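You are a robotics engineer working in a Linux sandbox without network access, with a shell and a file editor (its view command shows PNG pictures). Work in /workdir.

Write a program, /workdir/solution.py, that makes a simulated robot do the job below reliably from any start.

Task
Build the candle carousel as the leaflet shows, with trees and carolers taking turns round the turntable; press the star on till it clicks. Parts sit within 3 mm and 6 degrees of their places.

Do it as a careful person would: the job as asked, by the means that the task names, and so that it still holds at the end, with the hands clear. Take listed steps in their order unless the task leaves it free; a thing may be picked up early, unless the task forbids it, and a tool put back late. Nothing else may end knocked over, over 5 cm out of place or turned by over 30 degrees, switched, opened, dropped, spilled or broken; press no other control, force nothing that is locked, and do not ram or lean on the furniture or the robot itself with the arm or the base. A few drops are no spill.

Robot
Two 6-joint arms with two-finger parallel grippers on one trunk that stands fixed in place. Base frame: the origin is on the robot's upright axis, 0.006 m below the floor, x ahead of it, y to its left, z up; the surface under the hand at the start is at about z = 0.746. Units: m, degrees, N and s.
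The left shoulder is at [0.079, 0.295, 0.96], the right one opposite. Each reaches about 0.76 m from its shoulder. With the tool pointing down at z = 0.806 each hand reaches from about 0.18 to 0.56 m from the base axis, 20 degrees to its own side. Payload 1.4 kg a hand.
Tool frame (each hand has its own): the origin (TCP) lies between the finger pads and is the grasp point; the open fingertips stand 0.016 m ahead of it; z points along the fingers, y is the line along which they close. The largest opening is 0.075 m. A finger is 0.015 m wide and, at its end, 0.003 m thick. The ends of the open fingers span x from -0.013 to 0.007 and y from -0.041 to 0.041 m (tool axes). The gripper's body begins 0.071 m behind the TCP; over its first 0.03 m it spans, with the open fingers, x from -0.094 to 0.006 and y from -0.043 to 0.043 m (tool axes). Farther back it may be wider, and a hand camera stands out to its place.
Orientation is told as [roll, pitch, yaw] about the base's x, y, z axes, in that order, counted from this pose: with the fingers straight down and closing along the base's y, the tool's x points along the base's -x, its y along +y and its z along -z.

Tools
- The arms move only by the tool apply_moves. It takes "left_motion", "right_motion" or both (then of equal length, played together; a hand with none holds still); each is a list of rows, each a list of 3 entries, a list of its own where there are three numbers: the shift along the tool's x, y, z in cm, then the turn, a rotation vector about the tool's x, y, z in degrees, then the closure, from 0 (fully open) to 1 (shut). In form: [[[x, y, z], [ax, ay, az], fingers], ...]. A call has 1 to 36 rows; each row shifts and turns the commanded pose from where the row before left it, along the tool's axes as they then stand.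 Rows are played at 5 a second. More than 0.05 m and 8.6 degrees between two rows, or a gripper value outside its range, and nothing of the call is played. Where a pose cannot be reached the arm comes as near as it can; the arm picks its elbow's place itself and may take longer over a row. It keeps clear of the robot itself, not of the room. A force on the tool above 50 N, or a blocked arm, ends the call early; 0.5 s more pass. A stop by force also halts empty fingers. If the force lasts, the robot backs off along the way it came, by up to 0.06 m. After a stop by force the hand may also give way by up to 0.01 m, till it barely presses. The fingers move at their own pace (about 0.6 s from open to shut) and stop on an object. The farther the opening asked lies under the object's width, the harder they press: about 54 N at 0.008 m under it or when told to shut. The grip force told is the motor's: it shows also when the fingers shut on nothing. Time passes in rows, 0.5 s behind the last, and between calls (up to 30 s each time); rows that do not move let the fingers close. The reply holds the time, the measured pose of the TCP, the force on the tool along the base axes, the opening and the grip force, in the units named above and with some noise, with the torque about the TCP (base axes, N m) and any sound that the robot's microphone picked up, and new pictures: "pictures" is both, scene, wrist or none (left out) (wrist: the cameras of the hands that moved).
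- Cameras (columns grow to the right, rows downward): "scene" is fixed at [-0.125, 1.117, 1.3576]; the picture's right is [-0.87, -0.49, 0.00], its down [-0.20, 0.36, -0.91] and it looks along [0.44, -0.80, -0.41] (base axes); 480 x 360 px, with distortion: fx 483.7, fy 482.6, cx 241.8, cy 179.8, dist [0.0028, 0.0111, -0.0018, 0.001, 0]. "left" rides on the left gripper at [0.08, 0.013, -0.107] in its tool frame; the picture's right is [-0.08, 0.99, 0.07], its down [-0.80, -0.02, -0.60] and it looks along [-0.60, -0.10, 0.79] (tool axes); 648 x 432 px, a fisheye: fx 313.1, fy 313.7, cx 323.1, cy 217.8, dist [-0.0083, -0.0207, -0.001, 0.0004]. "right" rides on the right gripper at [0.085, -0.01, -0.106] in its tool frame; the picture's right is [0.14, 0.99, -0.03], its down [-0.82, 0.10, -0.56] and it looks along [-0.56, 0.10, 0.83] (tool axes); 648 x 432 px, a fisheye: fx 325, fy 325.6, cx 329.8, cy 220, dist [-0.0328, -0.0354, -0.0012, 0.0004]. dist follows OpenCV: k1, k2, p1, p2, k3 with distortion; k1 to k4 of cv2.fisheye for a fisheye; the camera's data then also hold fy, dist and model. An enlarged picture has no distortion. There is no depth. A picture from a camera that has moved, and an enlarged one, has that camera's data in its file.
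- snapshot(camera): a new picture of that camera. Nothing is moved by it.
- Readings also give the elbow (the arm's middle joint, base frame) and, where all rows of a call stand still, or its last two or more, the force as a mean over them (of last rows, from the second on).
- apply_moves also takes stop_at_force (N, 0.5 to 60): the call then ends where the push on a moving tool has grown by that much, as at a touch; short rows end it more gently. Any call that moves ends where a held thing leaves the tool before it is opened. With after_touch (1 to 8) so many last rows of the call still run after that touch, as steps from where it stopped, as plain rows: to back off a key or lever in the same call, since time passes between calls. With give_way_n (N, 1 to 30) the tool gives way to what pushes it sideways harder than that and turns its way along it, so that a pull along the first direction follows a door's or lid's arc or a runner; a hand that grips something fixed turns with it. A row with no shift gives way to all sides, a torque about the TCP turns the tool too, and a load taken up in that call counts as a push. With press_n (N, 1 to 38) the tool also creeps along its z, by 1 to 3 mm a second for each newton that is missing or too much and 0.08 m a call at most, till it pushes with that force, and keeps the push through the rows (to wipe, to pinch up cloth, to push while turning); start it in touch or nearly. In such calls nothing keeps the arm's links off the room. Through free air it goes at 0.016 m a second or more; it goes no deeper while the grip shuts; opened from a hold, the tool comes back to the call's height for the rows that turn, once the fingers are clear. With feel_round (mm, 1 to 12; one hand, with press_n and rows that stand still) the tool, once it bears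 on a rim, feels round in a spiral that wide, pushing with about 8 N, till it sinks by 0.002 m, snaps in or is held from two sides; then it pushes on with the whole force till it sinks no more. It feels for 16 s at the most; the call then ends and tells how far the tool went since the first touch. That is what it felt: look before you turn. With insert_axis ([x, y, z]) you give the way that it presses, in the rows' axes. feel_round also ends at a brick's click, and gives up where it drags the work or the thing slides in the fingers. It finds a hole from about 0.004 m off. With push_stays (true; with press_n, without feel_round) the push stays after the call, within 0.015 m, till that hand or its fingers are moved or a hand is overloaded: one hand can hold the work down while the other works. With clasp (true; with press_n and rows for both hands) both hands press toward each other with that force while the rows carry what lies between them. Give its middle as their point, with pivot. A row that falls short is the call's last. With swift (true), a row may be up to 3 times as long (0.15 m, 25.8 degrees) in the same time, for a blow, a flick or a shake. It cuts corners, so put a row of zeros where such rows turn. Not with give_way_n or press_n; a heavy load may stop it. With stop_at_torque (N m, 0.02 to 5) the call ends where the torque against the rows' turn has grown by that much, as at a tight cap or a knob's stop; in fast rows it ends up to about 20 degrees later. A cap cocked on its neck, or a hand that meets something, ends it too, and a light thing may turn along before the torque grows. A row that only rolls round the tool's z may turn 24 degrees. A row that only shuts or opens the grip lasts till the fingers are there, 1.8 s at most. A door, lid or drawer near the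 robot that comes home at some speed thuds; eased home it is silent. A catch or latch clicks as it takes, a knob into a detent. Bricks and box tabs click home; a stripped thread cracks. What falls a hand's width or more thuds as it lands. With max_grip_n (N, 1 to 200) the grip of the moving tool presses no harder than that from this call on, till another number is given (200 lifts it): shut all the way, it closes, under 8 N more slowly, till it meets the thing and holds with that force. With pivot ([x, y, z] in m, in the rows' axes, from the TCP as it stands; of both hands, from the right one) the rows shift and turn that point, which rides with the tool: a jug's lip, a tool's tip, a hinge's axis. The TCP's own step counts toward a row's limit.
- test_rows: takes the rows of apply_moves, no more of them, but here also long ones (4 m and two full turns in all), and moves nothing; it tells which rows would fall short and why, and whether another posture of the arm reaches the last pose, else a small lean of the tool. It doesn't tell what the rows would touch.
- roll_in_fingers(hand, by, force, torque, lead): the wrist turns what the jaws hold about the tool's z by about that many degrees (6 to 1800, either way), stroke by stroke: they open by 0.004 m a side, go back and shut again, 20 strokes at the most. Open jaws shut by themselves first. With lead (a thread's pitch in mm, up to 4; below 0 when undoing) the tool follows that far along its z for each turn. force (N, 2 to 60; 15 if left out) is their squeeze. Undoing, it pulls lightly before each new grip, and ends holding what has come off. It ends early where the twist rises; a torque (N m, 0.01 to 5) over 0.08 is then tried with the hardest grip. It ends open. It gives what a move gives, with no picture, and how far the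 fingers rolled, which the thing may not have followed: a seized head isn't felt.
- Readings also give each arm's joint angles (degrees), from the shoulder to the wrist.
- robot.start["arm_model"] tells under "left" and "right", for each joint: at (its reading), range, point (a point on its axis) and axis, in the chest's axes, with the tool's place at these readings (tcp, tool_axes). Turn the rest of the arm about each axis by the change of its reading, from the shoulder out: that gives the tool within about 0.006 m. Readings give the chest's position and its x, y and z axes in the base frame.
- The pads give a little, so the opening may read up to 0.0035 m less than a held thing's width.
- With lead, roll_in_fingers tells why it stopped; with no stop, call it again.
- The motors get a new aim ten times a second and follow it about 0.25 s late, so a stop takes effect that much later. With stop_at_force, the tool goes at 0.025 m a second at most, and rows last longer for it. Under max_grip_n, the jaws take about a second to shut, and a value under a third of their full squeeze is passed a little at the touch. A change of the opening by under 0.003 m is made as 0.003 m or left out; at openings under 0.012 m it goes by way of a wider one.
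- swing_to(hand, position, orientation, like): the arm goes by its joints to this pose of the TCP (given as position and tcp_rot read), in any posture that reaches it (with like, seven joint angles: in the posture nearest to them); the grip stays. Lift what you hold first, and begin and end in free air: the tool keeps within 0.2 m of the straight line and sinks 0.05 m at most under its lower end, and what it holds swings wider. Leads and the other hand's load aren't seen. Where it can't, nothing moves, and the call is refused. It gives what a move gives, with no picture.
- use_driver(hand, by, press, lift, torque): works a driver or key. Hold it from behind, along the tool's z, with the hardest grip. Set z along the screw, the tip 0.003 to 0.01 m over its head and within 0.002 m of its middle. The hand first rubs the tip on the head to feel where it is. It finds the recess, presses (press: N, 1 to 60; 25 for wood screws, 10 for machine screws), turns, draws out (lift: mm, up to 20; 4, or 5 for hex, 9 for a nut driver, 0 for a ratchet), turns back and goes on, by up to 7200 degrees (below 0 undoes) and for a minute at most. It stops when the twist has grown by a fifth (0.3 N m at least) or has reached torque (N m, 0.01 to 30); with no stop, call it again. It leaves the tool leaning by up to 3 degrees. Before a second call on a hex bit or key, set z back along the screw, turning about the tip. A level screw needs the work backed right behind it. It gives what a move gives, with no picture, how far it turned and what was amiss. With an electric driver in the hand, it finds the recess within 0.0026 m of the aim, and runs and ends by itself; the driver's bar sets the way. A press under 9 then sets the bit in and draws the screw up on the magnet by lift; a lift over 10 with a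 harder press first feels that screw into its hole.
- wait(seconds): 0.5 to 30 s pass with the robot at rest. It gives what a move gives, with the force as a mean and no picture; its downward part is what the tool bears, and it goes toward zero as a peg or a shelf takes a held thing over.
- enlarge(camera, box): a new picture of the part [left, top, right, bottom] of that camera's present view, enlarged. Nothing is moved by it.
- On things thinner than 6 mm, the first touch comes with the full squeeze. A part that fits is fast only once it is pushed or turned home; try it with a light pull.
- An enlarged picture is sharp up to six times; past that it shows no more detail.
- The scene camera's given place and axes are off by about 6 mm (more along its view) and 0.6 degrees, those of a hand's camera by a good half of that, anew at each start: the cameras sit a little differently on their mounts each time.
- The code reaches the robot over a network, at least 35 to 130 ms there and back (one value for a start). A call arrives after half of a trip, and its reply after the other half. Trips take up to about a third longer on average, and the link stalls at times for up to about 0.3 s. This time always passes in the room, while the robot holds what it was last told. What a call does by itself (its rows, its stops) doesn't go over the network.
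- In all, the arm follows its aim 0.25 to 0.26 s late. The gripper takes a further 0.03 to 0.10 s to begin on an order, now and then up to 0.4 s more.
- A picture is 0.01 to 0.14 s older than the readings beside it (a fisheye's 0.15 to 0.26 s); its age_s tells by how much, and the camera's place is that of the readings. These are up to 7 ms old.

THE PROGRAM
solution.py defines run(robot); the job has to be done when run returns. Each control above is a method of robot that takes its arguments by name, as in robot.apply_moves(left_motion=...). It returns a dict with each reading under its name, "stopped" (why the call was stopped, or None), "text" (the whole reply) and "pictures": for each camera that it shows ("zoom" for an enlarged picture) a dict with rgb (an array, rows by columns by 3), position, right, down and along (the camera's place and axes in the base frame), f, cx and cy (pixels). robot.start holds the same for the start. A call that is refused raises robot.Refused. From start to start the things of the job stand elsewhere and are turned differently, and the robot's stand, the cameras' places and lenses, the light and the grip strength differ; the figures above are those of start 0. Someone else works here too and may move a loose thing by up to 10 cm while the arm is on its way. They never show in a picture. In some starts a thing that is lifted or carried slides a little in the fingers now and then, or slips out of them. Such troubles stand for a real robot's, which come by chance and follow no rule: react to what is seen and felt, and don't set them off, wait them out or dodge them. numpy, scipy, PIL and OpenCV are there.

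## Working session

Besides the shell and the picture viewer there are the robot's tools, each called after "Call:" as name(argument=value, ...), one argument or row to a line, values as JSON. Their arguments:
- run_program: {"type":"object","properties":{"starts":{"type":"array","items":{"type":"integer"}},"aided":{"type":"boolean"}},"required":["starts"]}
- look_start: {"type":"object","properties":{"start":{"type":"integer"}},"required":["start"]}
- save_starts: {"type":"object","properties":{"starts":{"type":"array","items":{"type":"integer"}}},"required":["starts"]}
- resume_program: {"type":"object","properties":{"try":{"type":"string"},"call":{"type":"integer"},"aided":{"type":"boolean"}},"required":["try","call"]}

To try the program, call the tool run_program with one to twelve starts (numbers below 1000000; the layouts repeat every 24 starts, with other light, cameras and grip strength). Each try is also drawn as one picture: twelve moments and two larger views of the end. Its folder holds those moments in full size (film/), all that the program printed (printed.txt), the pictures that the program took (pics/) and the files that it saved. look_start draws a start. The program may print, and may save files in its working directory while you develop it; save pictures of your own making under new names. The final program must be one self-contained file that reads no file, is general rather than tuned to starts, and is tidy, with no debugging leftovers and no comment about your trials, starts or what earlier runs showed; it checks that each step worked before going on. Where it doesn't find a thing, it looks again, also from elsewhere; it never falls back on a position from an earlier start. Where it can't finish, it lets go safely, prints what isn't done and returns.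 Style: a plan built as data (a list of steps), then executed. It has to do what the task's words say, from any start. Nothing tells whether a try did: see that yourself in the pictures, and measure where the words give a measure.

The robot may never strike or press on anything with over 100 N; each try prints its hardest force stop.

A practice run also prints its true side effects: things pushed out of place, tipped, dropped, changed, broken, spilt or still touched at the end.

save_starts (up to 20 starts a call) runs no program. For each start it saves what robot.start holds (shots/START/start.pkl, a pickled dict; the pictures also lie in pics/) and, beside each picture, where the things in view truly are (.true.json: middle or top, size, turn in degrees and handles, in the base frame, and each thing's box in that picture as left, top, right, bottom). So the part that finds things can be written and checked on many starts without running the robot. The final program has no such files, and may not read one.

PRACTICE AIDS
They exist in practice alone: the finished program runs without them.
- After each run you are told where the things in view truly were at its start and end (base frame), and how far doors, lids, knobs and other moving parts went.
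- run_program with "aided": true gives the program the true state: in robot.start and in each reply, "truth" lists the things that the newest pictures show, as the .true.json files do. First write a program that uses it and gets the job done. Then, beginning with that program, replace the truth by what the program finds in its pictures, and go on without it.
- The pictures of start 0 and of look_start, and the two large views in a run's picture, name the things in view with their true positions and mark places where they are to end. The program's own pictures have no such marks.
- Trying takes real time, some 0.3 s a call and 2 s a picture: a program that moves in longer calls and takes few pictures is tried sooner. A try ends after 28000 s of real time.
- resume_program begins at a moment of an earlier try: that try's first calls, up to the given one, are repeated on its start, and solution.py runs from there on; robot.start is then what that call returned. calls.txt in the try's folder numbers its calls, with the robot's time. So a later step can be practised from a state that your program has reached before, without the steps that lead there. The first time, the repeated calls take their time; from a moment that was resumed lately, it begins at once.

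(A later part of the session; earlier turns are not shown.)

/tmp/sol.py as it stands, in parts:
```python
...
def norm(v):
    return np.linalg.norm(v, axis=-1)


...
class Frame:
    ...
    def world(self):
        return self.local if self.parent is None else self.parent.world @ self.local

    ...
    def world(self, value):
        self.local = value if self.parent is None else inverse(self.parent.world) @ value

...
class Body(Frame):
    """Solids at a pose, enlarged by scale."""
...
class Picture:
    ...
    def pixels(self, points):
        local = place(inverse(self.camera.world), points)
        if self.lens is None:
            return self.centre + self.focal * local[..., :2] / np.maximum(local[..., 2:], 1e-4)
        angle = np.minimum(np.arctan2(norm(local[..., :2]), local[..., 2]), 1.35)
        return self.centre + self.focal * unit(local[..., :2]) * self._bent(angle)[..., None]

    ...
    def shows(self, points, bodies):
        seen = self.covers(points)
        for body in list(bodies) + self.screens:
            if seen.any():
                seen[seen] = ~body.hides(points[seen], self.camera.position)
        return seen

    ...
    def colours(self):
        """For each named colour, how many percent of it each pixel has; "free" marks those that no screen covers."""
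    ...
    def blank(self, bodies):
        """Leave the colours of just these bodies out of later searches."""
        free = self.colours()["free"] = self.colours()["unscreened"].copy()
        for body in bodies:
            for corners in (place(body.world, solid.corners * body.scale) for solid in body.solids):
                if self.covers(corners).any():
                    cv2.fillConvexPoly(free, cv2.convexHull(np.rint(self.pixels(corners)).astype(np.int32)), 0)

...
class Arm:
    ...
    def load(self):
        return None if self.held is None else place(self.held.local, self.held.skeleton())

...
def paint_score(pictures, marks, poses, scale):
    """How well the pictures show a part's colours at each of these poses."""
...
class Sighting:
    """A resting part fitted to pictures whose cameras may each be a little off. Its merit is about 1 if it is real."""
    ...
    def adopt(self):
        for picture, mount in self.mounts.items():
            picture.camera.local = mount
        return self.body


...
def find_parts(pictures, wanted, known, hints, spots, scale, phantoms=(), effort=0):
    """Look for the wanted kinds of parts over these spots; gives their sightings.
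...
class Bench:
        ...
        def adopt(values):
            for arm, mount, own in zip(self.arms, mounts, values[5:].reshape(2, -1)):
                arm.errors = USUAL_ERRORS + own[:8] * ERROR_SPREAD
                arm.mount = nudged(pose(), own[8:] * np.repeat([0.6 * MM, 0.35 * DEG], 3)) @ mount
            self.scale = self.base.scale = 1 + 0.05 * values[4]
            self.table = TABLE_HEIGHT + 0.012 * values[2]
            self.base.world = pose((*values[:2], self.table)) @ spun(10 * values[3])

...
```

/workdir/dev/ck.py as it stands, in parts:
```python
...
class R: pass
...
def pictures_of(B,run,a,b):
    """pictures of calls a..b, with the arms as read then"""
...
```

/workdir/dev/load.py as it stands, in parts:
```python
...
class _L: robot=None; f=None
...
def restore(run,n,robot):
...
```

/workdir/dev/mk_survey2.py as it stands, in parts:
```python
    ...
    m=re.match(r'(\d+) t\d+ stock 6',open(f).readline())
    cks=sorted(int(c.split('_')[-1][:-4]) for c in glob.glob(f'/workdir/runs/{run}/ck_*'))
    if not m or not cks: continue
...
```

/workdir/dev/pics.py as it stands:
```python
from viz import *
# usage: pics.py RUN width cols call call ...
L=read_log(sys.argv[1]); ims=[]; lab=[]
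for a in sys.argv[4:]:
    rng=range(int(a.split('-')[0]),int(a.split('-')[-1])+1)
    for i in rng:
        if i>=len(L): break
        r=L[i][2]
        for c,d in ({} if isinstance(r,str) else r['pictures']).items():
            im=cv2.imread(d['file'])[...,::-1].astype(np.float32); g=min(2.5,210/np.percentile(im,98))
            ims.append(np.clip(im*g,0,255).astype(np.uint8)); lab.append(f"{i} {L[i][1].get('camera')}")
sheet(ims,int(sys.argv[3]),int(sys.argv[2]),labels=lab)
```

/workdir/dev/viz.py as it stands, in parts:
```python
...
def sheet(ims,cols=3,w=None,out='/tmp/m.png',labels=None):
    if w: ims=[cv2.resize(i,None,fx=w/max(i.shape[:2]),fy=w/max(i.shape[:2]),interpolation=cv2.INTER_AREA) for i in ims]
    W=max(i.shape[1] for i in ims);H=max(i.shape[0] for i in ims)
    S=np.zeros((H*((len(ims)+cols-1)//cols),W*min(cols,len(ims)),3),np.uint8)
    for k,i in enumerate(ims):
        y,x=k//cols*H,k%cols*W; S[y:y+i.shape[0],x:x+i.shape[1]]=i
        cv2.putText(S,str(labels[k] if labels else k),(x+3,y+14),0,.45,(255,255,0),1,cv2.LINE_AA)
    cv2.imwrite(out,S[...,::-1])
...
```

```bash
cd /workdir && grep -n "scrutiny\|stock\|TROUBLE" runs/034_start137/notes.txt | cut -c1-170 | head -90; cd dev; python pics.py 034_start137 480 4 34-60
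```

```text
1:45 t89 stock 8 ((turntable 0.77) (candle 0.79) (candle 0.73) (candle 0.72) (pillar 0.70) (pillar 0.60) (star 0.41)) ()
3:48 t123  scrutiny turntable [250.2 -360.1 751.2] 24.22 merit 0.97 0.79 spare 0.25
5:51 t128  scrutiny candle [340.8 209.2 768.3] 0.37 merit 0.88 0.87 spare 0.31
7:54 t133  scrutiny candle [331.6 321.2 767.5] 0.23 merit 0.67 0.92 spare 0.30
9:58 t143  scrutiny candle [342.6 154.4 767.9] 0.25 merit 0.93 0.93 spare 0.37
11:61 t146  scrutiny pillar [401.0 156.7 796.1] 0.41 merit 0.75 0.87 spare 0.37
13:64 t153  scrutiny pillar [372.8 278.8 795.1] 0.26 merit 0.64 0.87 spare 0.34
15:67 t156 scrutiny star [427.8 -280.5 737.7] 96.58 merit 0.00 0.28 spare -0.38
16:71 t166 stock 17 ((star 0.48)) ()
18:74 t194 scrutiny star [396.3 335.7 738.5] 104.29 merit 0.00 0.35 spare -0.31
19:78 t203 stock 20 ((star 0.36)) ()
21:81 t234 scrutiny star [412.4 -281.8 759.7] 115.62 merit 0.30 0.22 spare -0.35
22:85 t242 stock 23 ((star 0.67)) ()
24:88 t273 scrutiny star [363.0 -265.5 739.0] 87.72 merit 0.00 0.30 spare -0.37
25:92 t279 stock 26 ((star 0.56)) ()
27:95 t313 scrutiny star [364.3 -304.6 740.3] 74.55 merit 0.27 0.22 spare -0.36
28:99 t322 stock 29 ((star 0.49)) ()
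30:102 t353 scrutiny star [359.6 -260.7 737.3] 79.62 merit 0.00 0.50 spare -0.17
368:553 t1021 TROUBLE put the star on the fan : the star was not found 
372:578 t1069 stock 8 ((star 0.78)) ()
374:581 t1077  scrutiny star [227.3 230.3 737.9] 99.73 merit 0.10 0.84 spare 0.20
375:586 t1087 stock 11 ((star 0.41)) ()
377:589 t1108 scrutiny star [347.1 46.4 767.6] 112.67 merit 0.00 0.21 spare -0.45
378:594 t1119 stock 14 ((star 0.37)) ()
380:598 t1149 scrutiny star [348.6 38.5 808.5] 90.39 merit 0.25 0.32 spare -0.27
381:603 t1160 stock 17 ((star 0.39)) ()
383:606 t1192 scrutiny star [202.7 323.4 734.2] 88.85 merit 0.00 0.18 spare -0.48
384:610 t1204 stock 20 () (star)
385:614 t1239 stock 22 () (star)
387:614 t1239 TROUBLE put the star on the fan : the star was not found 
391:638 t1319 stock 8 ((star 0.52)) ()
393:641 t1329 scrutiny star [278.9 0.3 748.3] 101.32 merit 0.25 0.32 spare -0.27
394:645 t1341 stock 11 ((star 0.36)) ()
396:648 t1366 scrutiny star [339.0 292.8 742.0] 87.51 merit 0.00 0.21 spare -0.45
397:652 t1378 stock 14 ((star 0.35)) ()
399:655 t1408 scrutiny star [337.0 -61.7 785.7] 90.42 merit 0.26 0.35 spare -0.24
400:659 t1415 stock 17 ((star 0.33)) ()
402:662 t1448 scrutiny star [342.3 -35.0 808.8] 115.63 merit 0.00 0.28 spare -0.39
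403:666 t1456 stock 20 () (star)
404:670 t1490 stock 22 () (star)
406:670 t1490 TROUBLE put the star on the fan : the star was not found 
410:694 t1572 stock 8 ((star 0.54)) ()
412:697 t1584 scrutiny star [226.7 292.9 738.1] 107.10 merit 0.00 0.25 spare -0.41
413:701 t1591 stock 11 ((star 0.31)) ()
415:704 t1613 scrutiny star [344.2 76.6 784.4] 121.35 merit 0.00 0.25 spare -0.42
416:709 t1624 stock 14 () (star)
417:713 t1660 stock 16 ((star 0.57)) ()
419:716 t1694  scrutiny star [223.0 229.3 737.6] 100.75 merit 0.52 0.83 spare 0.32
```

View /tmp/m.png

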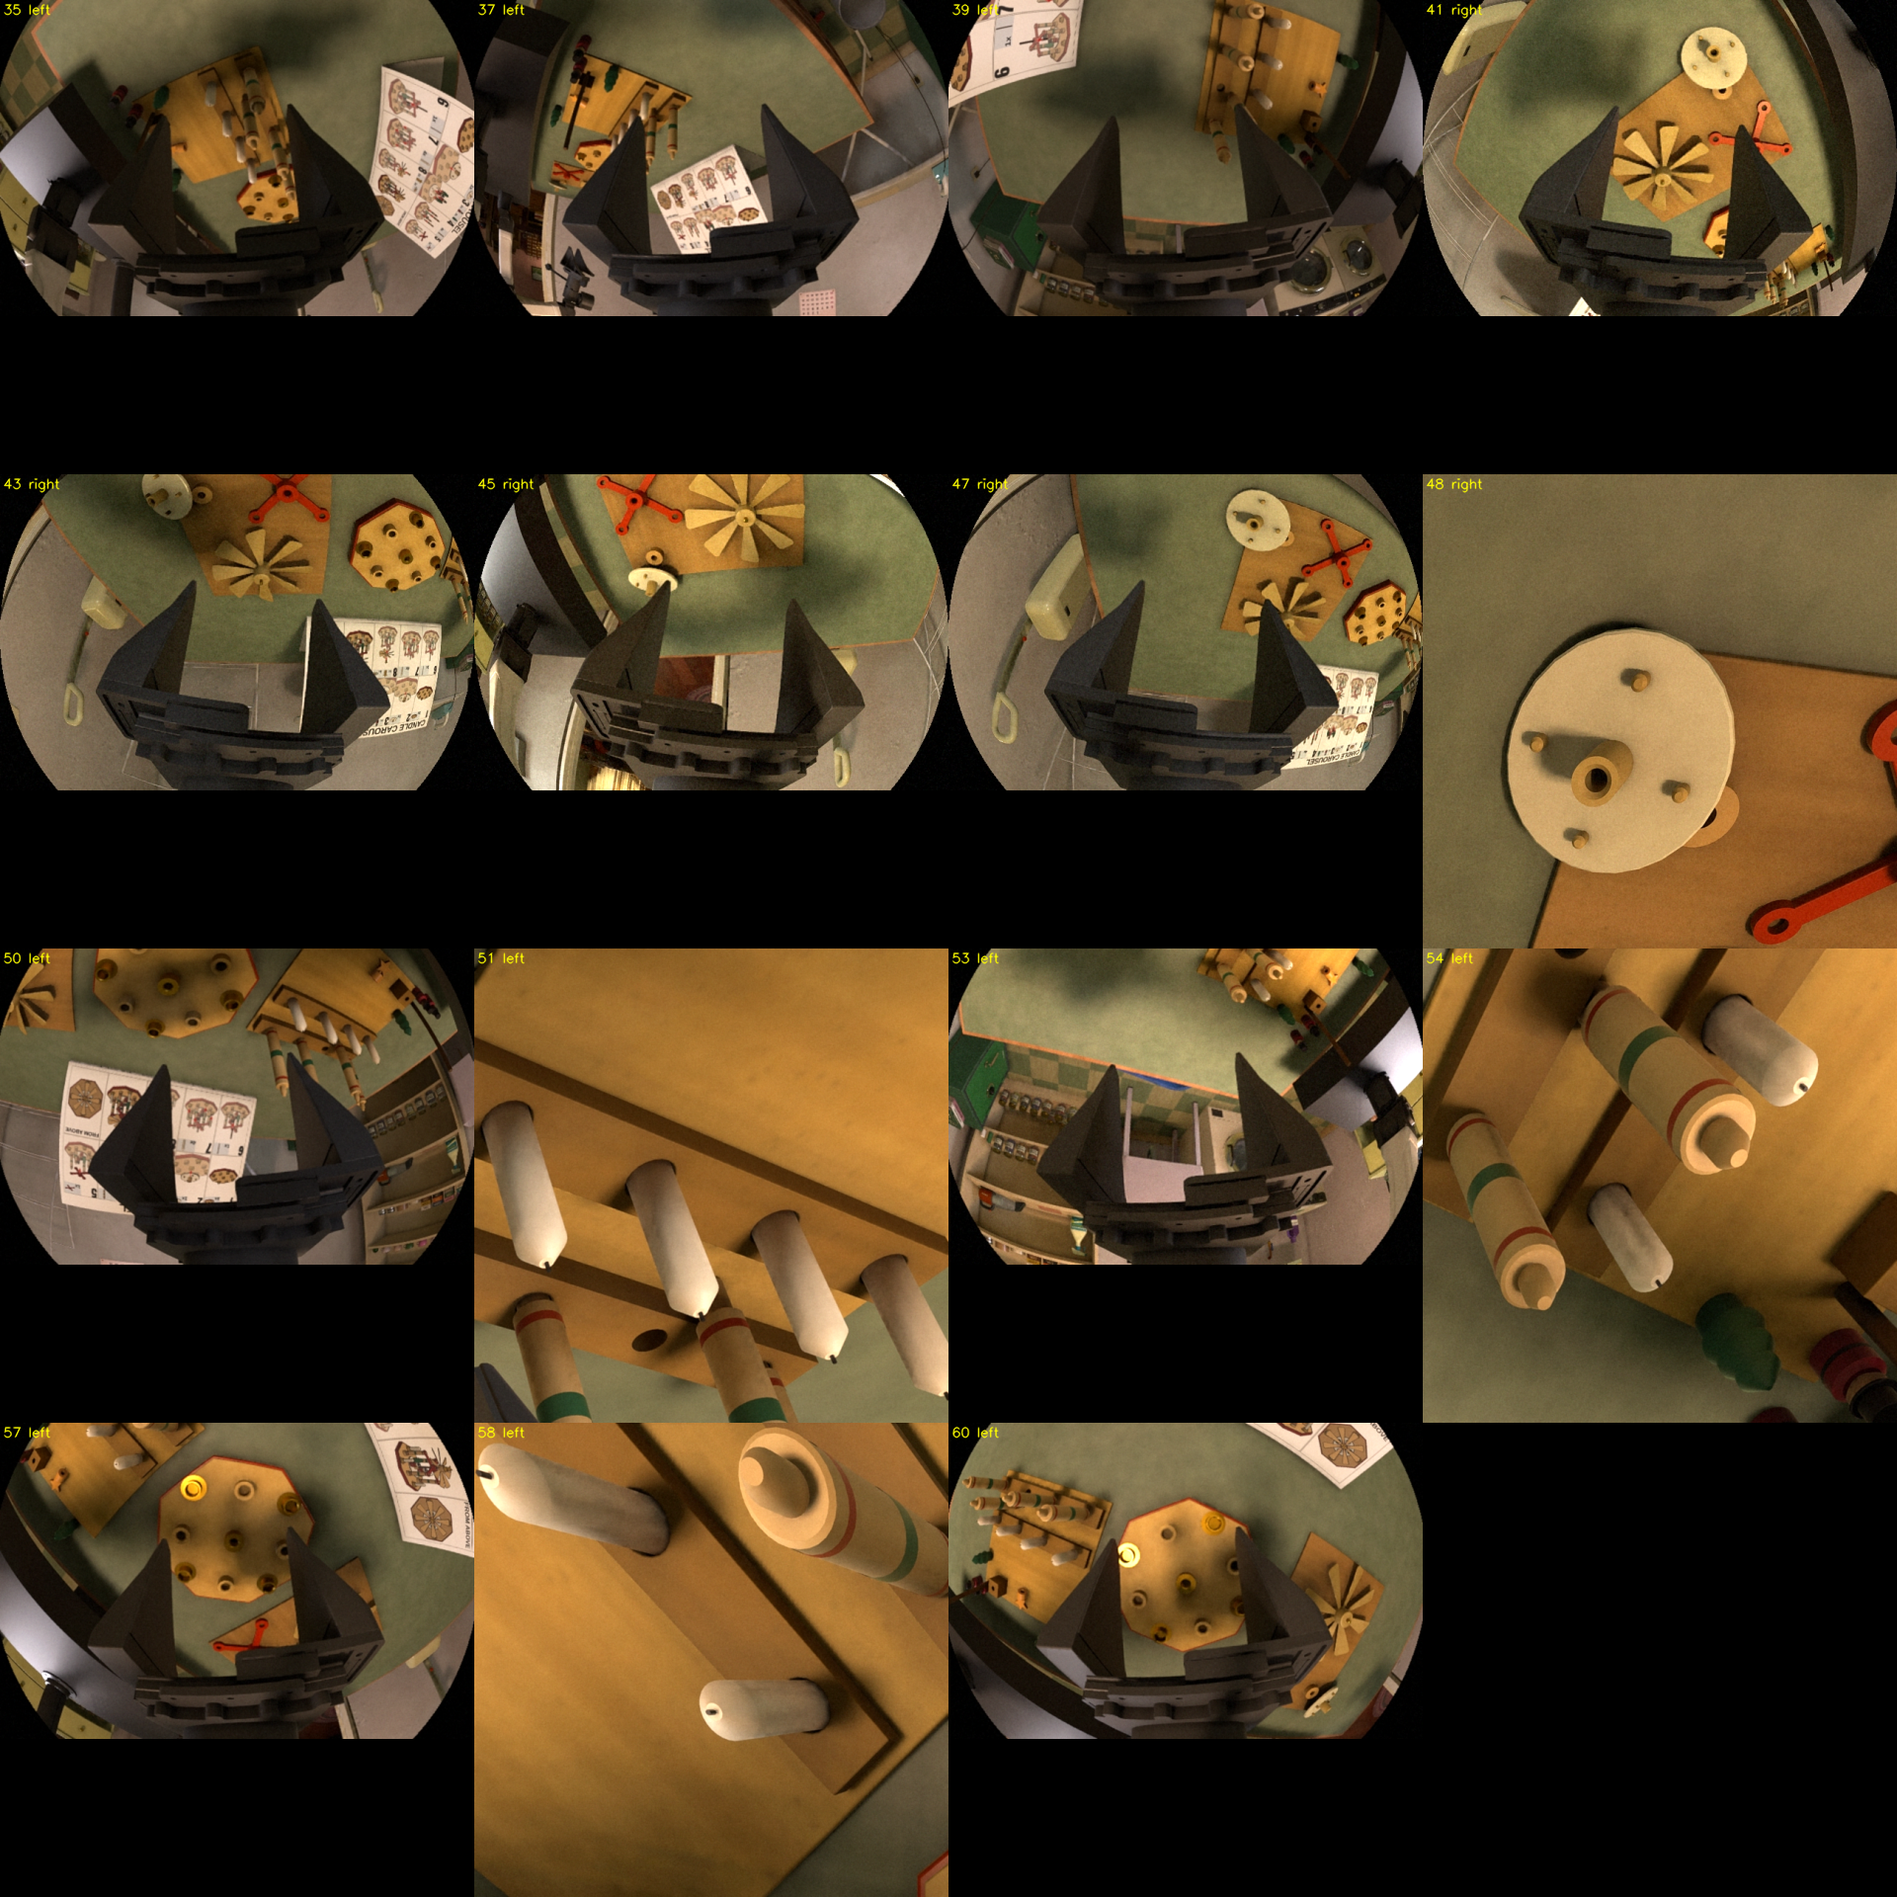

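```bash
cd /workdir/dev && cat > t_y.py <<'E'
from ck import *
run='034_start137'
B=restore(run,sorted(int(f.split('_')[-1][:-4]) for f in glob.glob(f'/workdir/runs/{run}/ck_*'))[0],R())
P=pictures_of(B,run,28,102)
star=np.array([0.225,0.23,0.738]); ims=[];lab=[]
for p in P:
    if p.lens is None or not p.shows(star[None],[])[0]: continue
    u,v=p.pixels(star).astype(int)
    def crop(a): 
        a=np.pad(a,((60,60),(60,60))+((0,0),)*(a.ndim-2)); return cv2.resize(a[v+10:v+110,u+10:u+110],(300,300),interpolation=cv2.INTER_NEAREST)
    r,g,b=cv2.split(np.log(cv2.GaussianBlur(p.rgb.astype(np.float32),(0,0),1.0)+6))
    g3=lambda a: np.repeat(np.clip(a,0,255).astype(np.uint8)[...,None],3,2)
    ims+=[crop(p.rgb),crop(g3((r-g)*300)),crop(g3((g-b)*150)),crop(g3(p.colours()['yellow']*2.5)),crop(g3(np.exp(r)))]; lab+=[str(p.call),'warm','yel','score','red']
    if len(ims)>=35: break
sheet(ims,5,260,labels=lab)
E
python t_y.py
```

```text
(no output)
```

View /tmp/m.png

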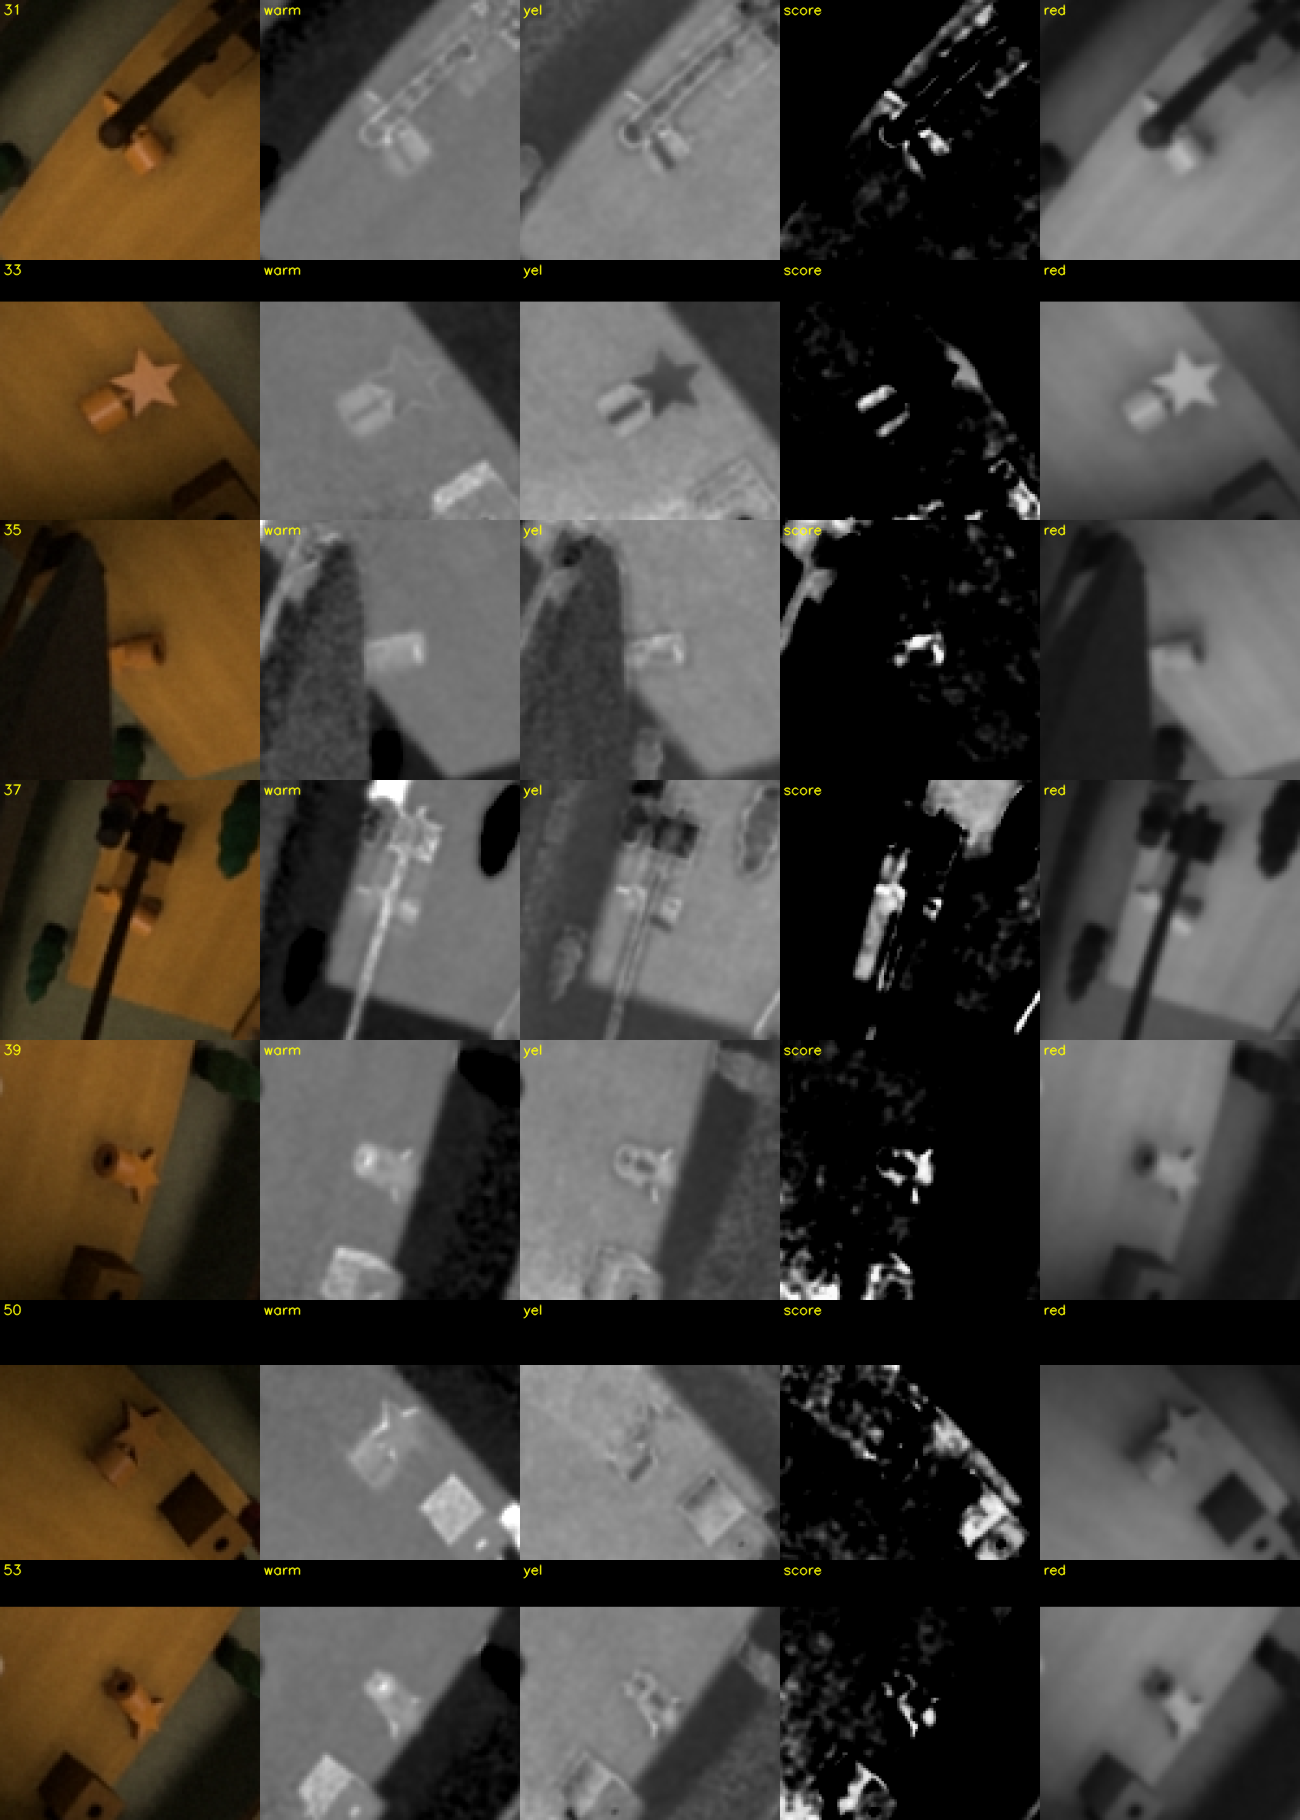

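```bash
cd /workdir/dev && cat t_find3.py; cat par.sh; cat viz.py | head -60; ls ../runs | tr '\n' ' '; ls ../runs/034_start137 | head -40; df -h /workdir | tail -1
```

```text
from viz import *
import glob
def truth(n):
    T={}
    for f in glob.glob(f'/workdir/shots/{n}/pics/*.true.json') or glob.glob(f'/workdir/shots/{n%24}/pics/*.true.json'):
        for t in list(json.load(open(f)).values())[-1]: T[tuple(t['centre'])]=t['name']
    return T
def items(files,k,only=()):
    for f in files:
        D=pickle.load(open(f,'rb'))
        for run in [r for r in D if not only or r in only][k::2]:
            d=D.pop(run)
            for p in d['P']: p.screens=p.screens+[SHELF]; p.cache={}
            yield run,d
if __name__=='__main__':
  for run,d in items(sorted(glob.glob('survey*.pkl')),int(sys.argv[1]),sys.argv[2:]):
    T=truth(int(run[9:])); b=[c for c,n in T.items() if 'base' in n][0]; off=(d['base'][:3,3]+[0,0,.016]-b)
    F=pose(d['base'][:3,3])@spun(wrap(yaw_of(d['base']),np.pi/2))
    x,y=grid(np.arange(-.3,.12,.003),np.arange(-.55,.55,.003)); spots=place(F,np.c_[x,y,x*0+.004]); t0=time.time()
    rack=find_rack(d['P'],spots-[0,0,.004],d['scale'])
    want=[k for k,n in KIT.items() for _ in range(n)]
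    f=find_parts(d['P'],want,[Body(BASE,BASE.solids,d['scale'],d['base'])]+rack,[],spots,d['scale']); msg=''
    for s in f:
        want.remove(s.body.kind); C=[c+off for c,n in T.items() if s.body.kind.name in n]
        e=min([norm(c-s.body.middle)/MM for c in C]+[999]); l=lean_of(s.body.world)/DEG; sure=len(C)==KIT[s.body.kind]
        if (e>14 and sure) or s.merit<.75 or len(s.mounts)<2 and s.merit<1: msg+=f' {s.body.kind.name[:4]} m{s.merit:.2f} n{len(s.mounts)} l{l:.0f}'+(f' E{e:.0f}' if e>14 and sure else '?' if e>14 else '')+';'
    print(run[9:],run[:3],round(time.time()-t0),'s','' if rack else 'NORACK',msg,*['MISSING '+k.name for k in want],flush=True)
export OMP_NUM_THREADS=1 OPENBLAS_NUM_THREADS=1; f=$1; shift; python $f 0 "$@" > /tmp/o0 2>&1 & python $f 1 "$@" > /tmp/o1 2>&1; wait; cat /tmp/o0 /tmp/o1 | sort -n -s -k1,1
from load import *
def draw(pic,bodies,others=(),up=1,gain=None,crop=False):
    im=pic.rgb.astype(np.float32); g=gain or min(2.5,200/np.percentile(im,98)); im=np.clip(im*g,0,255).astype(np.uint8)
    im=cv2.resize(im,None,fx=up,fy=up,interpolation=cv2.INTER_CUBIC); allp=[]
    for b in bodies:
        t=Trace(pic,b,list(bodies)+list(others),spacing=5/up)
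        for p,s in zip(t.pixels,t.support()):
            q=(p+.5)*up-.5; allp.append(q)
            cv2.circle(im,(int(q[0]*16),int(q[1]*16)),12,(0,255,255) if s>.4 else (60,60,255),-1,cv2.LINE_AA,4)
    if crop and allp:
        a=np.maximum(np.min(allp,0)-25,0).astype(int); b=(np.max(allp,0)+25).astype(int); im=im[a[1]:b[1],a[0]:b[0]]
    return im
def sheet(ims,cols=3,w=None,out='/tmp/m.png',labels=None):
    if w: ims=[cv2.resize(i,None,fx=w/max(i.shape[:2]),fy=w/max(i.shape[:2]),interpolation=cv2.INTER_AREA) for i in ims]
    W=max(i.shape[1] for i in ims);H=max(i.shape[0] for i in ims)
    S=np.zeros((H*((len(ims)+cols-1)//cols),W*min(cols,len(ims)),3),np.uint8)
    for k,i in enumerate(ims):
        y,x=k//cols*H,k%cols*W; S[y:y+i.shape[0],x:x+i.shape[1]]=i
        cv2.putText(S,str(labels[k] if labels else k),(x+3,y+14),0,.45,(255,255,0),1,cv2.LINE_AA)
    cv2.imwrite(out,S[...,::-1])
def read_tool(r,h): return pose(r[h+'_position'],Rotation.from_euler('xyz',r[h+'_tcp_rot'],degrees=True).as_matrix()@FINGERS_DOWN)
def xviews(run):
    log=pickle.load(open(f'/workdir/runs/{run}/log.pkl','rb')); out=[]; last=None; cams={}
    for i,(name,k,r,cmd) in enumerate(log):
        if 'left_position' in r: last=r; cams={}
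        for c,d in r['pictures'].items():
            h=k['camera'] if c=='zoom' else c
            if h=='scene': continue
            if h not in cams: cams[h]=Frame(camera_pose(d))
            p=Picture(d,cams[h]); p.hand=h; p.call=i; p.reading=last; p.told=camera_pose(d); p.tool=read_tool(last,h); p.cmd=cmd; p.zoom=c=='zoom'; out.append(p)
    return log,out
class PairFit(Fit):
    def __init__(s,pairs,loose,others=()):
        super().__init__([],[],loose,others); s.pairs=pairs
    def trace(s,reach):
        s.traces=[t for t in (Trace(p,b,s.others) for p,b in s.pairs) if len(t.points)>3]
        for t in s.traces: t.match(reach)
        return bool(s.traces)
def fit_shape(make,par,free,items,reaches=(1.5*MM,1*MM,.6*MM,.4*MM,.4*MM),sig=1.0,others=()):
    """items: list of (pairs of picture and body, loose dict). make(par, body)."""
    par=dict(par); p0=dict(par)
    for reach in reaches:
        n=len(free); H=np.eye(n)/sig**2; g=-np.array([par[k]-p0[k] for k in free])/sig**2; back=[]
        for pairs,loose in items:
            for pic,body in pairs: body.solids=make(par,body)
            F=PairFit(pairs,loose,others).settle(reach); A=[];B=[];R=[];W=[]
            for pic,body in pairs:
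                step=max(4*pic.grain(body.position),.3*MM); eye=pic.camera.position; sol=body.solids
                P,D,O=body.outline(eye,step); seen=pic.shows(P+SKIN*O,[body]+list(others))
                if seen.sum()<5: continue
                t=Trace(pic,body); t.local=place(inverse(body.world),P[seen]); t.directions=D[seen]@body.world[:3,:3]; t.update(); t.match(reach)
                J=[]
                for k in free:
                    body.solids=make({**par,k:par[k]+1e-5},body); Q=body.outline(eye,step)[0]
                    J.append(((Q-P)[seen]*t.pull).sum(1)/1e-5 if len(Q)==len(P) and np.abs(Q-P).max()<1e-5 else np.zeros(seen.sum()))
                body.solids=sol; wd=max(t.reach*.35,.7)
                b=t.weights*np.exp(-.5*(t.offsets/wd)**2); tot=b.sum(1)+1e-9
                A.append(np.array(J).T); B.append(np.einsum('ni,nik->nk',t.pull,F.motion(t.points,body,pic.camera))); R.append(t.offsets[np.arange(len(b)),b.argmax(1)]); W.append(tot/(tot+.15)/(2*wd)**2)
            if not A: continue
            A,B,R,W=map(np.concatenate,(A,B,R,W)); BB=np.linalg.inv((B.T*W)@B+np.eye(B.shape[1])); AB=(A.T*W)@B
003_start1 004_start1 005_start0 006_start0 007_start0 007_start1 007_start5 008_start20 008_start6 009_start20 010_start11 010_start20 011_start0 011_start1 011_start10 011_start11 011_start2 011_start3 011_start4 011_start5 011_start6 011_start7 011_start8 011_start9 012_start10 012_start7 013_start7 014_start12 014_start13 014_start14 014_start15 014_start16 014_start17 014_start18 014_start19 014_start20 014_start21 014_start22 014_start23 015_start2 016_start2 017_start2 018_start2 019_start0 019_start1 020_start18 020_start2 020_start20 020_start3 020_start4 020_start5 021_start2 021_start27 021_start28 021_start30 021_start42 021_start44 022_start2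 022_start27 022_start28 022_start30 022_start42 022_start44 023_start28 024_start18 024_start2 026_start55 026_start56 026_start57 026_start58 026_start59 026_start60 027_start61 027_start62 028_start63 028_start64 028_start65 028_start66 028_start67 028_start68 028_start69 028_start70 028_start71 029_start65 029_start66 029_start68 029_start71 029_start72 030_start73 030_start74 030_start75 030_start89 030_start95 030_start96 031_start95 032_start119 032_start76 032_start77 032_start78 032_start92 032_start94 033_start127 033_start128 033_start129 033_start130 033_start131 033_start132 034_start133 034_start134 034_start135 034_start136 034_start137 034_start152 noway scr_026_start56 scr_028_start64 scr_028_start67 scr_028_start68 scr_028_start71 calls.txt
ck_102.pkl
ck_128.pkl
ck_154.pkl
ck_188.pkl
ck_212.pkl
ck_228.pkl
ck_256.pkl
ck_281.pkl
ck_308.pkl
ck_338.pkl
ck_364.pkl
ck_391.pkl
ck_422.pkl
ck_445.pkl
ck_472.pkl
ck_503.pkl
ck_528.pkl
ck_553.pkl
ck_614.pkl
ck_670.pkl
ck_716.pkl
ck_732.pkl
ck_759.pkl
ck_783.pkl
film
film.png
notes.txt
pics
printed.txt
rec.pkl
solution.py
/dev/vda        252G   14G   68G  17% /
```

```bash
cd /workdir && sed -n 120,340p src/e_pictures.py
```

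```text
        columns, rows = np.moveaxis(np.clip(np.rint(pixels), 0, self.size - 1).astype(int), -1, 0)
        within = (columns % (self.size[0] - 1) > 0) & (rows % (self.size[1] - 1) > 0)
        seen = self.colours()["free"][rows, columns] / 100 * within
        if colour == "spokes":
            across = (pixels - pixels.sum(-2, keepdims=True) / max(pixels.shape[-2], 1))[..., ::-1] * [1, -1]
            return 3 * self.edge_score(pixels, across, 0) * seen, seen
        return self.colours()[colour][rows, columns] / 100 * seen, seen

    def slopes(self, level):
        """Colour gradients at a level of the pyramid, in units of the picture's noise."""
        if ("slopes", level) not in self.cache:
            image = self.rgb.astype(np.float32)
            for _ in range(level):
                image = cv2.pyrDown(image)
            image = np.log(cv2.GaussianBlur(image, (0, 0), 1.0 if level == 0 else 0.6) + 30)
            image = image @ np.array([[0.33, 1, 0.4], [0.33, -1, 0.4], [0.33, 0, -0.8]], np.float32)
            slopes = np.stack([cv2.Sobel(image, -1, 1, 0), cv2.Sobel(image, -1, 0, 1)]) / 8
            noise = 1.48 * np.median(np.abs(slopes[:, ::3, ::3]), axis=(0, 1, 2))
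            self.cache["slopes", level] = slopes / np.clip(noise, 0.002, 0.008).astype(np.float32)
        return self.cache["slopes", level]

    def edge_maps(self, level):
        """For each direction of an edge's normal, how well (percent) each pixel lies on such an edge."""
        if ("maps", level) not in self.cache:
            gx, gy = self.slopes(level)
            a, b = (cv2.GaussianBlur(m.sum(-1), (0, 0), 0.6) for m in (gx * gx - gy * gy, 2 * gx * gy))
            size, angle = np.hypot(a, b) ** 0.5, np.arctan2(b, a) / 2
            columns, rows = np.meshgrid(*(np.arange(n, dtype=np.float32) for n in size.shape[::-1]))
            beside = [cv2.remap(size, columns + s * np.cos(angle), rows + s * np.sin(angle), cv2.INTER_LINEAR)
                      for s in (-1, 1, -3, 3)]
            crest = np.maximum(size - np.minimum(beside[2], beside[3]) - 1, 0) * (size >= np.maximum(*beside[:2]))
            crest = crest ** 2 / (crest ** 2 + 9)
            maps = (crest * np.maximum(np.cos(2 * (angle - np.pi * k / DIRECTIONS)), 0) ** 3 for k in range(DIRECTIONS))
            self.cache["maps", level] = np.array([percent(cv2.GaussianBlur(m, (0, 0), 1.0) * 2.5) for m in maps])
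        return self.cache["maps", level]

    def edge_score(self, pixels, normals, level):
        """How well points with these normals lie on edges, from 0 to about 1 each."""
        maps = self.edge_maps(level)
        bins = np.rint(np.arctan2(normals[..., 1], normals[..., 0]) / np.pi * DIRECTIONS).astype(int) % DIRECTIONS
        at = np.clip(np.rint(pixels / 2 ** level).astype(int), 0, np.array(maps.shape[:0:-1]) - 1)
        return maps[bins, at[..., 1], at[..., 0]] / 100

    def edges_near(self, pixels, normals, reach):
        """Offsets (pixels) and weights of the strongest edges along each normal."""
        level = int(np.clip(np.log2(reach / 6), 0, 3))
        half = int(np.ceil(reach / 2 ** level)) + 1
        tangents = normals[:, ::-1] * [-1, 1]
        spots = (pixels[:, None, None] / 2 ** level + np.arange(-half, half + 1)[:, None, None] * normals[:, None, None]
                 + np.array([-2.0, 0, 2.0])[:, None] * tangents[:, None, None])
        spots = spots.reshape(len(pixels), -1, 2).astype(np.float32)
        gx, gy = (cv2.remap(s, spots, None, cv2.INTER_LINEAR).reshape(len(pixels), -1, 3, 3).mean(2)
                  for s in self.slopes(level))
        across = norm(gx * normals[:, :1, None] + gy * normals[:, 1:, None])
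        skew = norm(gx * tangents[:, :1, None] + gy * tangents[:, 1:, None])[:, 1:-1]
        before, here, after = across[:, :-2], across[:, 1:-1], across[:, 2:]
        size = np.maximum(here - 1.5 * skew - 1, 0) * ((here > before) & (here >= after))
        offsets = np.arange(1 - half, half) + 0.5 * (after - before) / np.maximum(2 * here - before - after, 1e-6)
        best = np.argsort(-size, axis=1)[:, :3]
        size = np.take_along_axis(size, best, 1)
        return np.take_along_axis(offsets, best, 1) * 2 ** level * (size > 0), size / (size + 3)


class Trace:
    """The edges of a body that a picture should show."""

    def __init__(self, picture, body, others=(), spacing=6):
        self.picture, self.body = picture, body
        step = max(spacing * picture.grain(body.position), 0.6 * MM)
        points, directions, outward = body.outline(picture.camera.position, step)
        foreshortening = ramp(norm(np.cross(directions, unit(points - picture.camera.position))), 0, 0.6)
        seen = picture.shows(points + SKIN * outward, [body] + [b for b in others if b is not body])
        seen &= np.diff(np.rint(np.cumsum(foreshortening)), prepend=0) > 0
        self.local = place(inverse(body.world), points[seen])
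        self.directions = directions[seen] @ body.world[:3, :3]
        self.update()

    def update(self):
        self.points = place(self.body.world, self.local)
        self.pixels = self.picture.pixels(self.points)
        ahead = self.picture.pixels(place(self.body.world, self.local + 1e-5 * self.directions))
        self.normals = unit(ahead - self.pixels)[:, ::-1] * [1, -1]

    def match(self, reach):
        """Note the edges within reach (m) of each point, and how a shift of the point moves it over them."""
        self.pull = np.stack([((self.picture.pixels(self.points + 1e-5 * axis) - self.pixels) * self.normals).sum(1)
                              for axis in np.eye(3)], 1) / 1e-5
        self.reach = max(reach * np.median(norm(self.pull)), 2.5)
        self.offsets, self.weights = self.picture.edges_near(self.pixels, self.normals, self.reach)

    def support(self, slack=0.35 * MM):
        """For each point, how clearly an edge lies on it."""
        if not len(self.points):
            return np.zeros(0)
        self.update()
        self.match(2 * slack)
        return (np.minimum(2 * self.weights, 1) * (np.abs(self.offsets) < self.reach / 2.2)).max(1)


def rarity(normals):
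    """Weights that give edges of a rare direction more say."""
    weights = 1 / (0.25 + ((normals @ normals.T) ** 8).mean(1))
    return weights / weights.sum()


def leeway(frame, shift, angle, pivot=None, axes=None):
    """One-sigma twists of a frame, as columns: shifts along and turns about axes through pivot."""
    axes = np.eye(3) if axes is None else axes
    arm = np.zeros(3) if pivot is None else frame.position - pivot
    twists = [np.r_[size * axis, 0, 0, 0] for size, axis in zip(np.broadcast_to(shift, 3), axes.T) if size]
    twists += [size * np.r_[np.cross(axis, arm), axis] for size, axis in zip(np.broadcast_to(angle, 3), axes.T) if size]
    return np.array(twists).T


class Fit:
    """Moves the loose frames, within their leeway, till the bodies' edges lie on those of the pictures."""

    def __init__(self, pictures, bodies, loose, others=()):
        self.pictures, self.bodies, self.loose = pictures, bodies, loose
        self.others = list(dict.fromkeys(list(bodies) + list(others)))
        ends = np.cumsum([0] + [twists.shape[1] for twists in loose.values()])
        self.columns = {frame: slice(a, b) for frame, a, b in zip(loose, ends, ends[1:])}
        self.moved, self.outset = np.zeros(ends[-1]), {frame: frame.local for frame in loose}
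        self.stiffness = np.eye(ends[-1])
        self.traces, self.score = [], 0.0

    def trace(self, reach):
        traces = [Trace(picture, body, self.others) for picture in self.pictures for body in self.bodies]
        self.traces = [trace for trace in traces if len(trace.points) > 3]
        for trace in self.traces:
            trace.match(reach)
        return bool(self.traces)

    def motion(self, points, frame, against):
        """How points riding on frame move against another frame, for each free parameter."""
        result = np.zeros((len(points), 3, len(self.moved)))
        for sign, chain in ((1, frame.chain()), (-1, against.chain())):
            for link in (link for link in chain if link in self.loose):
                twists = self.loose[link]
                swing = np.cross(twists[3:].T[None], (points - link.position)[:, None])
                result[:, :, self.columns[link]] += sign * (twists[:3] + swing.transpose(0, 2, 1))
        return result

    def apply(self, step):
        for frame in sorted(self.loose, key=lambda frame: -len(frame.chain())):
            frame.world = nudged(frame.world, self.loose[frame] @ step[self.columns[frame]])
        self.moved += step

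    def seek(self, picture, bodies, reach):
        """Slide the bodies together over a picture, by up to reach (m), to where they fit best."""
        traces = [Trace(picture, body, self.others) for body in bodies]
        points, pixels, normals = (np.concatenate([getattr(t, name) for t in traces])
                                   for name in ("points", "pixels", "normals"))
        if len(points) < 10:
            return self
        middle, thin = points.mean(0), slice(None, None, 1 + len(points) // 400)
        span = reach / picture.grain(middle)
        level = picture.level_for(min(reach / 6, 0.9 * MM), middle)
        steps = np.arange(-np.ceil(span / 2 ** level), np.ceil(span / 2 ** level) + 1) * 2 ** level
        shifts = np.stack(np.meshgrid(steps, steps), -1).reshape(-1, 2)
        scores = np.concatenate([picture.edge_score(pixels[thin] + row[:, None], normals[thin], level)
                                 for row in np.split(shifts, len(steps))]) @ rarity(normals[thin])
        best = shifts[np.argmax(scores * (1 - 0.15 * (norm(shifts) / span) ** 2))]
        self.score = scores.max()
        slope = (picture.pixels(middle + 1e-5 * np.eye(3)) - picture.pixels(middle)).T / 1e-5
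        effect = slope @ self.motion(middle[None], bodies[0], picture.camera)[0]
        gain = np.linalg.solve(self.stiffness, effect.T)
        self.apply(gain @ np.linalg.solve(effect @ gain + 0.25 * np.eye(2), best))
        self.stiffness += effect.T @ effect / 4 ** level
        return self

    def try_spins(self, body):
        """Turn a resting body about its own axis to where it fits best."""
        trials, count = [], 18 if body.kind.period else 1
        poses = body.world @ spun(np.arange(count) / count * body.kind.period)
        lowest = place(poses, body.corners)[..., 2].min(1)
        for body.world in poses[lowest > lowest.max() - 2.5 * MM]:
            traces = [Trace(picture, body) for picture in self.pictures]
            scores = [t.picture.edge_score(t.pixels, t.normals, t.picture.level_for(MM, body.position)) for t in traces]
            trials.append((np.concatenate(scores + [np.zeros(5)]).mean(), body.world))
        body.world = max(trials, key=lambda trial: trial[0])[1]
        return self

    def settle(self, *reaches):
        """Refine with edges looked for within each of these distances (m) in turn."""
        for reach in reaches:
            if not self.trace(reach):
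                break
            effect = np.concatenate([np.einsum("ni,nik->nk", t.pull, self.motion(t.points, t.body, t.picture.camera))
                                     for t in self.traces])
            offsets = np.concatenate([t.offsets for t in self.traces])
            weights = np.concatenate([t.weights for t in self.traces])
            spans = np.concatenate([np.full(len(t.points), t.reach) for t in self.traces])
            step = np.zeros(len(self.moved))
            for share in (0.5, 0.4, 0.33, 0.27, 0.22, 0.2):
                width = np.maximum(share * spans, 0.6)
                belief = weights * np.exp(-0.5 * ((offsets - (effect @ step)[:, None]) / width[:, None]) ** 2)
                total = belief.sum(1) + 1e-9
                weighted = effect.T * total / (total + 0.15) / (2 * width) ** 2
                self.stiffness = weighted @ effect + np.eye(len(step))
                step = np.linalg.solve(self.stiffness, weighted @ ((belief * offsets).sum(1) / total) - self.moved)
            self.apply(step)
        return self

    def undo(self):
        for frame, local in self.outset.items():
            frame.local = local

    def support(self, *bodies):
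        """The share of the bodies' visible edges that the pictures bear out."""
        return np.concatenate([np.zeros(5)] + [t.support() for t in self.traces if t.body in bodies]).mean()

    def misses(self, body):
        """Whether the pictures should show a body well, but show neither its edges nor its colours."""
        clear = [t.picture for t in self.traces
                 if t.body is body and share_in_sight(t.picture, body, self.others) > 0.7]
        return bool(clear) and (self.support(body) < body.kind.contrast
                                and paint_score(clear, body.kind.marks, body.world[None], body.scale)[0] < 0.15)
```

```bash
cd /workdir/dev && cat > t_gold.py <<'E'
from ck import *
import load,re
load._L.f=open('/dev/null','w')
def cases(k,pat='0[23]'):
    for d in sorted(glob.glob(f'/workdir/runs/{pat}*'))[k::2] if k<2 else sorted(glob.glob(f'/workdir/runs/{pat}*')):
        run=d.split('/')[-1]
        if run[:3] not in ('026','028','030','032','033','034','035','036','037','038'): continue
        cks=sorted(int(f.split('_')[-1][:-4]) for f in glob.glob(d+'/ck_*'))
        n=[int(l.split()[0]) for l in open(d+'/notes.txt') if ' stock 8' in l]
        if not cks or not n or n[0]>80: continue
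        n=n[0]; B=restore(run,cks[0],R()); star=None
        for c in cks:
            s=[t for t in restore(run,c,R()).things if t.kind is STAR]
            if s: star=s[0]; break
        if star is None: print(run,'no star'); continue
        P=[p for p in pictures_of(B,run,n-22,n) if p.lens is not None][-8:]
        yield run,B,P,star
if __name__=='__main__':
  for run,B,P,star in cases(int(sys.argv[1]),*sys.argv[2:]):
    others=[t for t in B.things if t.kind is not STAR]
    spots=B.spots(3*MM)+4*MM*UP
    for t in others:
        if t.kind is RACK: Sighting(P,Body(RACK,RACK.solids,B.scale,t.world),reach=16*MM).adopt()
    t0=time.time(); f=find_parts(P,[STAR],others,[],spots,B.scale); dt=time.time()-t0
    far=spots[norm(spots-star.middle)>.05]
    g=find_parts(P,[STAR],others+[star],[],far,B.scale)
    for p in P: p.blank([t for t in others if t.kind is not RACK])
    s=Sighting(P,Body(STAR,STAR.solids,B.scale,star.world),others)
    print(run[9:],'true m%.2f paint %.2f'%(s.merit,paint_score(P,STAR.marks,s.body.world[None],B.scale)[0]),'| found',*['m%.2f e%.0f'%(x.merit,norm(x.body.middle-star.middle)/MM)+' WRONG'*bool(norm(x.body.middle-star.middle)>.012) for x in f] or ['NONE'],'| phantom',*['m%.2f'%x.merit for x in g],'%.0fs'%dt,flush=True)
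E
time sh par.sh t_gold.py
```

```text
64 true m0.64 paint 0.60 | found m1.03 e15 WRONG | phantom m0.52 3s
65 true m0.90 paint 0.74 | found m0.90 e4 | phantom m0.33 3s
70 true m1.11 paint 0.88 | found m1.17 e3 | phantom m0.65 4s
73 true m1.11 paint 0.83 | found m1.12 e1 | phantom m0.64 3s
74 true m1.07 paint 0.72 | found m1.08 e2 | phantom 3s
75 true m1.17 paint 0.90 | found m1.18 e2 | phantom m0.67 3s
76 true m1.17 paint 0.73 | found m1.14 e2 | phantom m0.48 3s
77 true m1.03 paint 0.48 | found m0.87 e1 | phantom m0.49 1s
78 true m0.89 paint 0.81 | found m0.91 e3 | phantom m0.52 3s
89 true m1.09 paint 0.87 | found m1.11 e1 | phantom 3s
92 true m1.04 paint 0.78 | found m0.89 e1 | phantom m0.37 3s
94 true m1.13 paint 0.82 | found m1.13 e1 | phantom m0.33 3s
95 true m1.01 paint 0.79 | found m1.02 e2 | phantom m0.42 3s
96 true m1.02 paint 0.77 | found m1.01 e1 | phantom m0.37 3s
119 true m0.94 paint 0.70 | found m0.90 e6 | phantom m0.43 2s
127 true m1.18 paint 0.57 | found m1.19 e2 | phantom 2s
128 true m1.39 paint 0.54 | found m1.33 e2 | phantom m0.45 3s
129 true m1.08 paint 0.73 | found m1.10 e3 | phantom m0.55 2s
130 true m1.29 paint 0.73 | found m1.29 e2 | phantom m0.59 3s
131 true m1.21 paint 0.92 | found m1.22 e1 | phantom m0.57 3s
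132 true m1.05 paint 0.81 | found m1.07 e2 | phantom m0.54 3s
133 true m1.16 paint 0.63 | found m1.17 e2 | phantom m0.35 3s
134 true m0.88 paint 0.92 | found m0.86 e4 | phantom m0.59 3s
135 true m1.14 paint 0.68 | found m1.11 e2 | phantom m0.52 3s
136 true m1.40 paint 0.72 | found m1.40 e2 | phantom m0.50 3s
137 true m0.66 paint 0.34 | found m0.55 e211 WRONG | phantom m0.55 8s
152 true m1.35 paint 0.86 | found m1.25 e3 | phantom m0.37 3s
real	2m23.857s
user	4m27.391s
sys	0m0.745s
```

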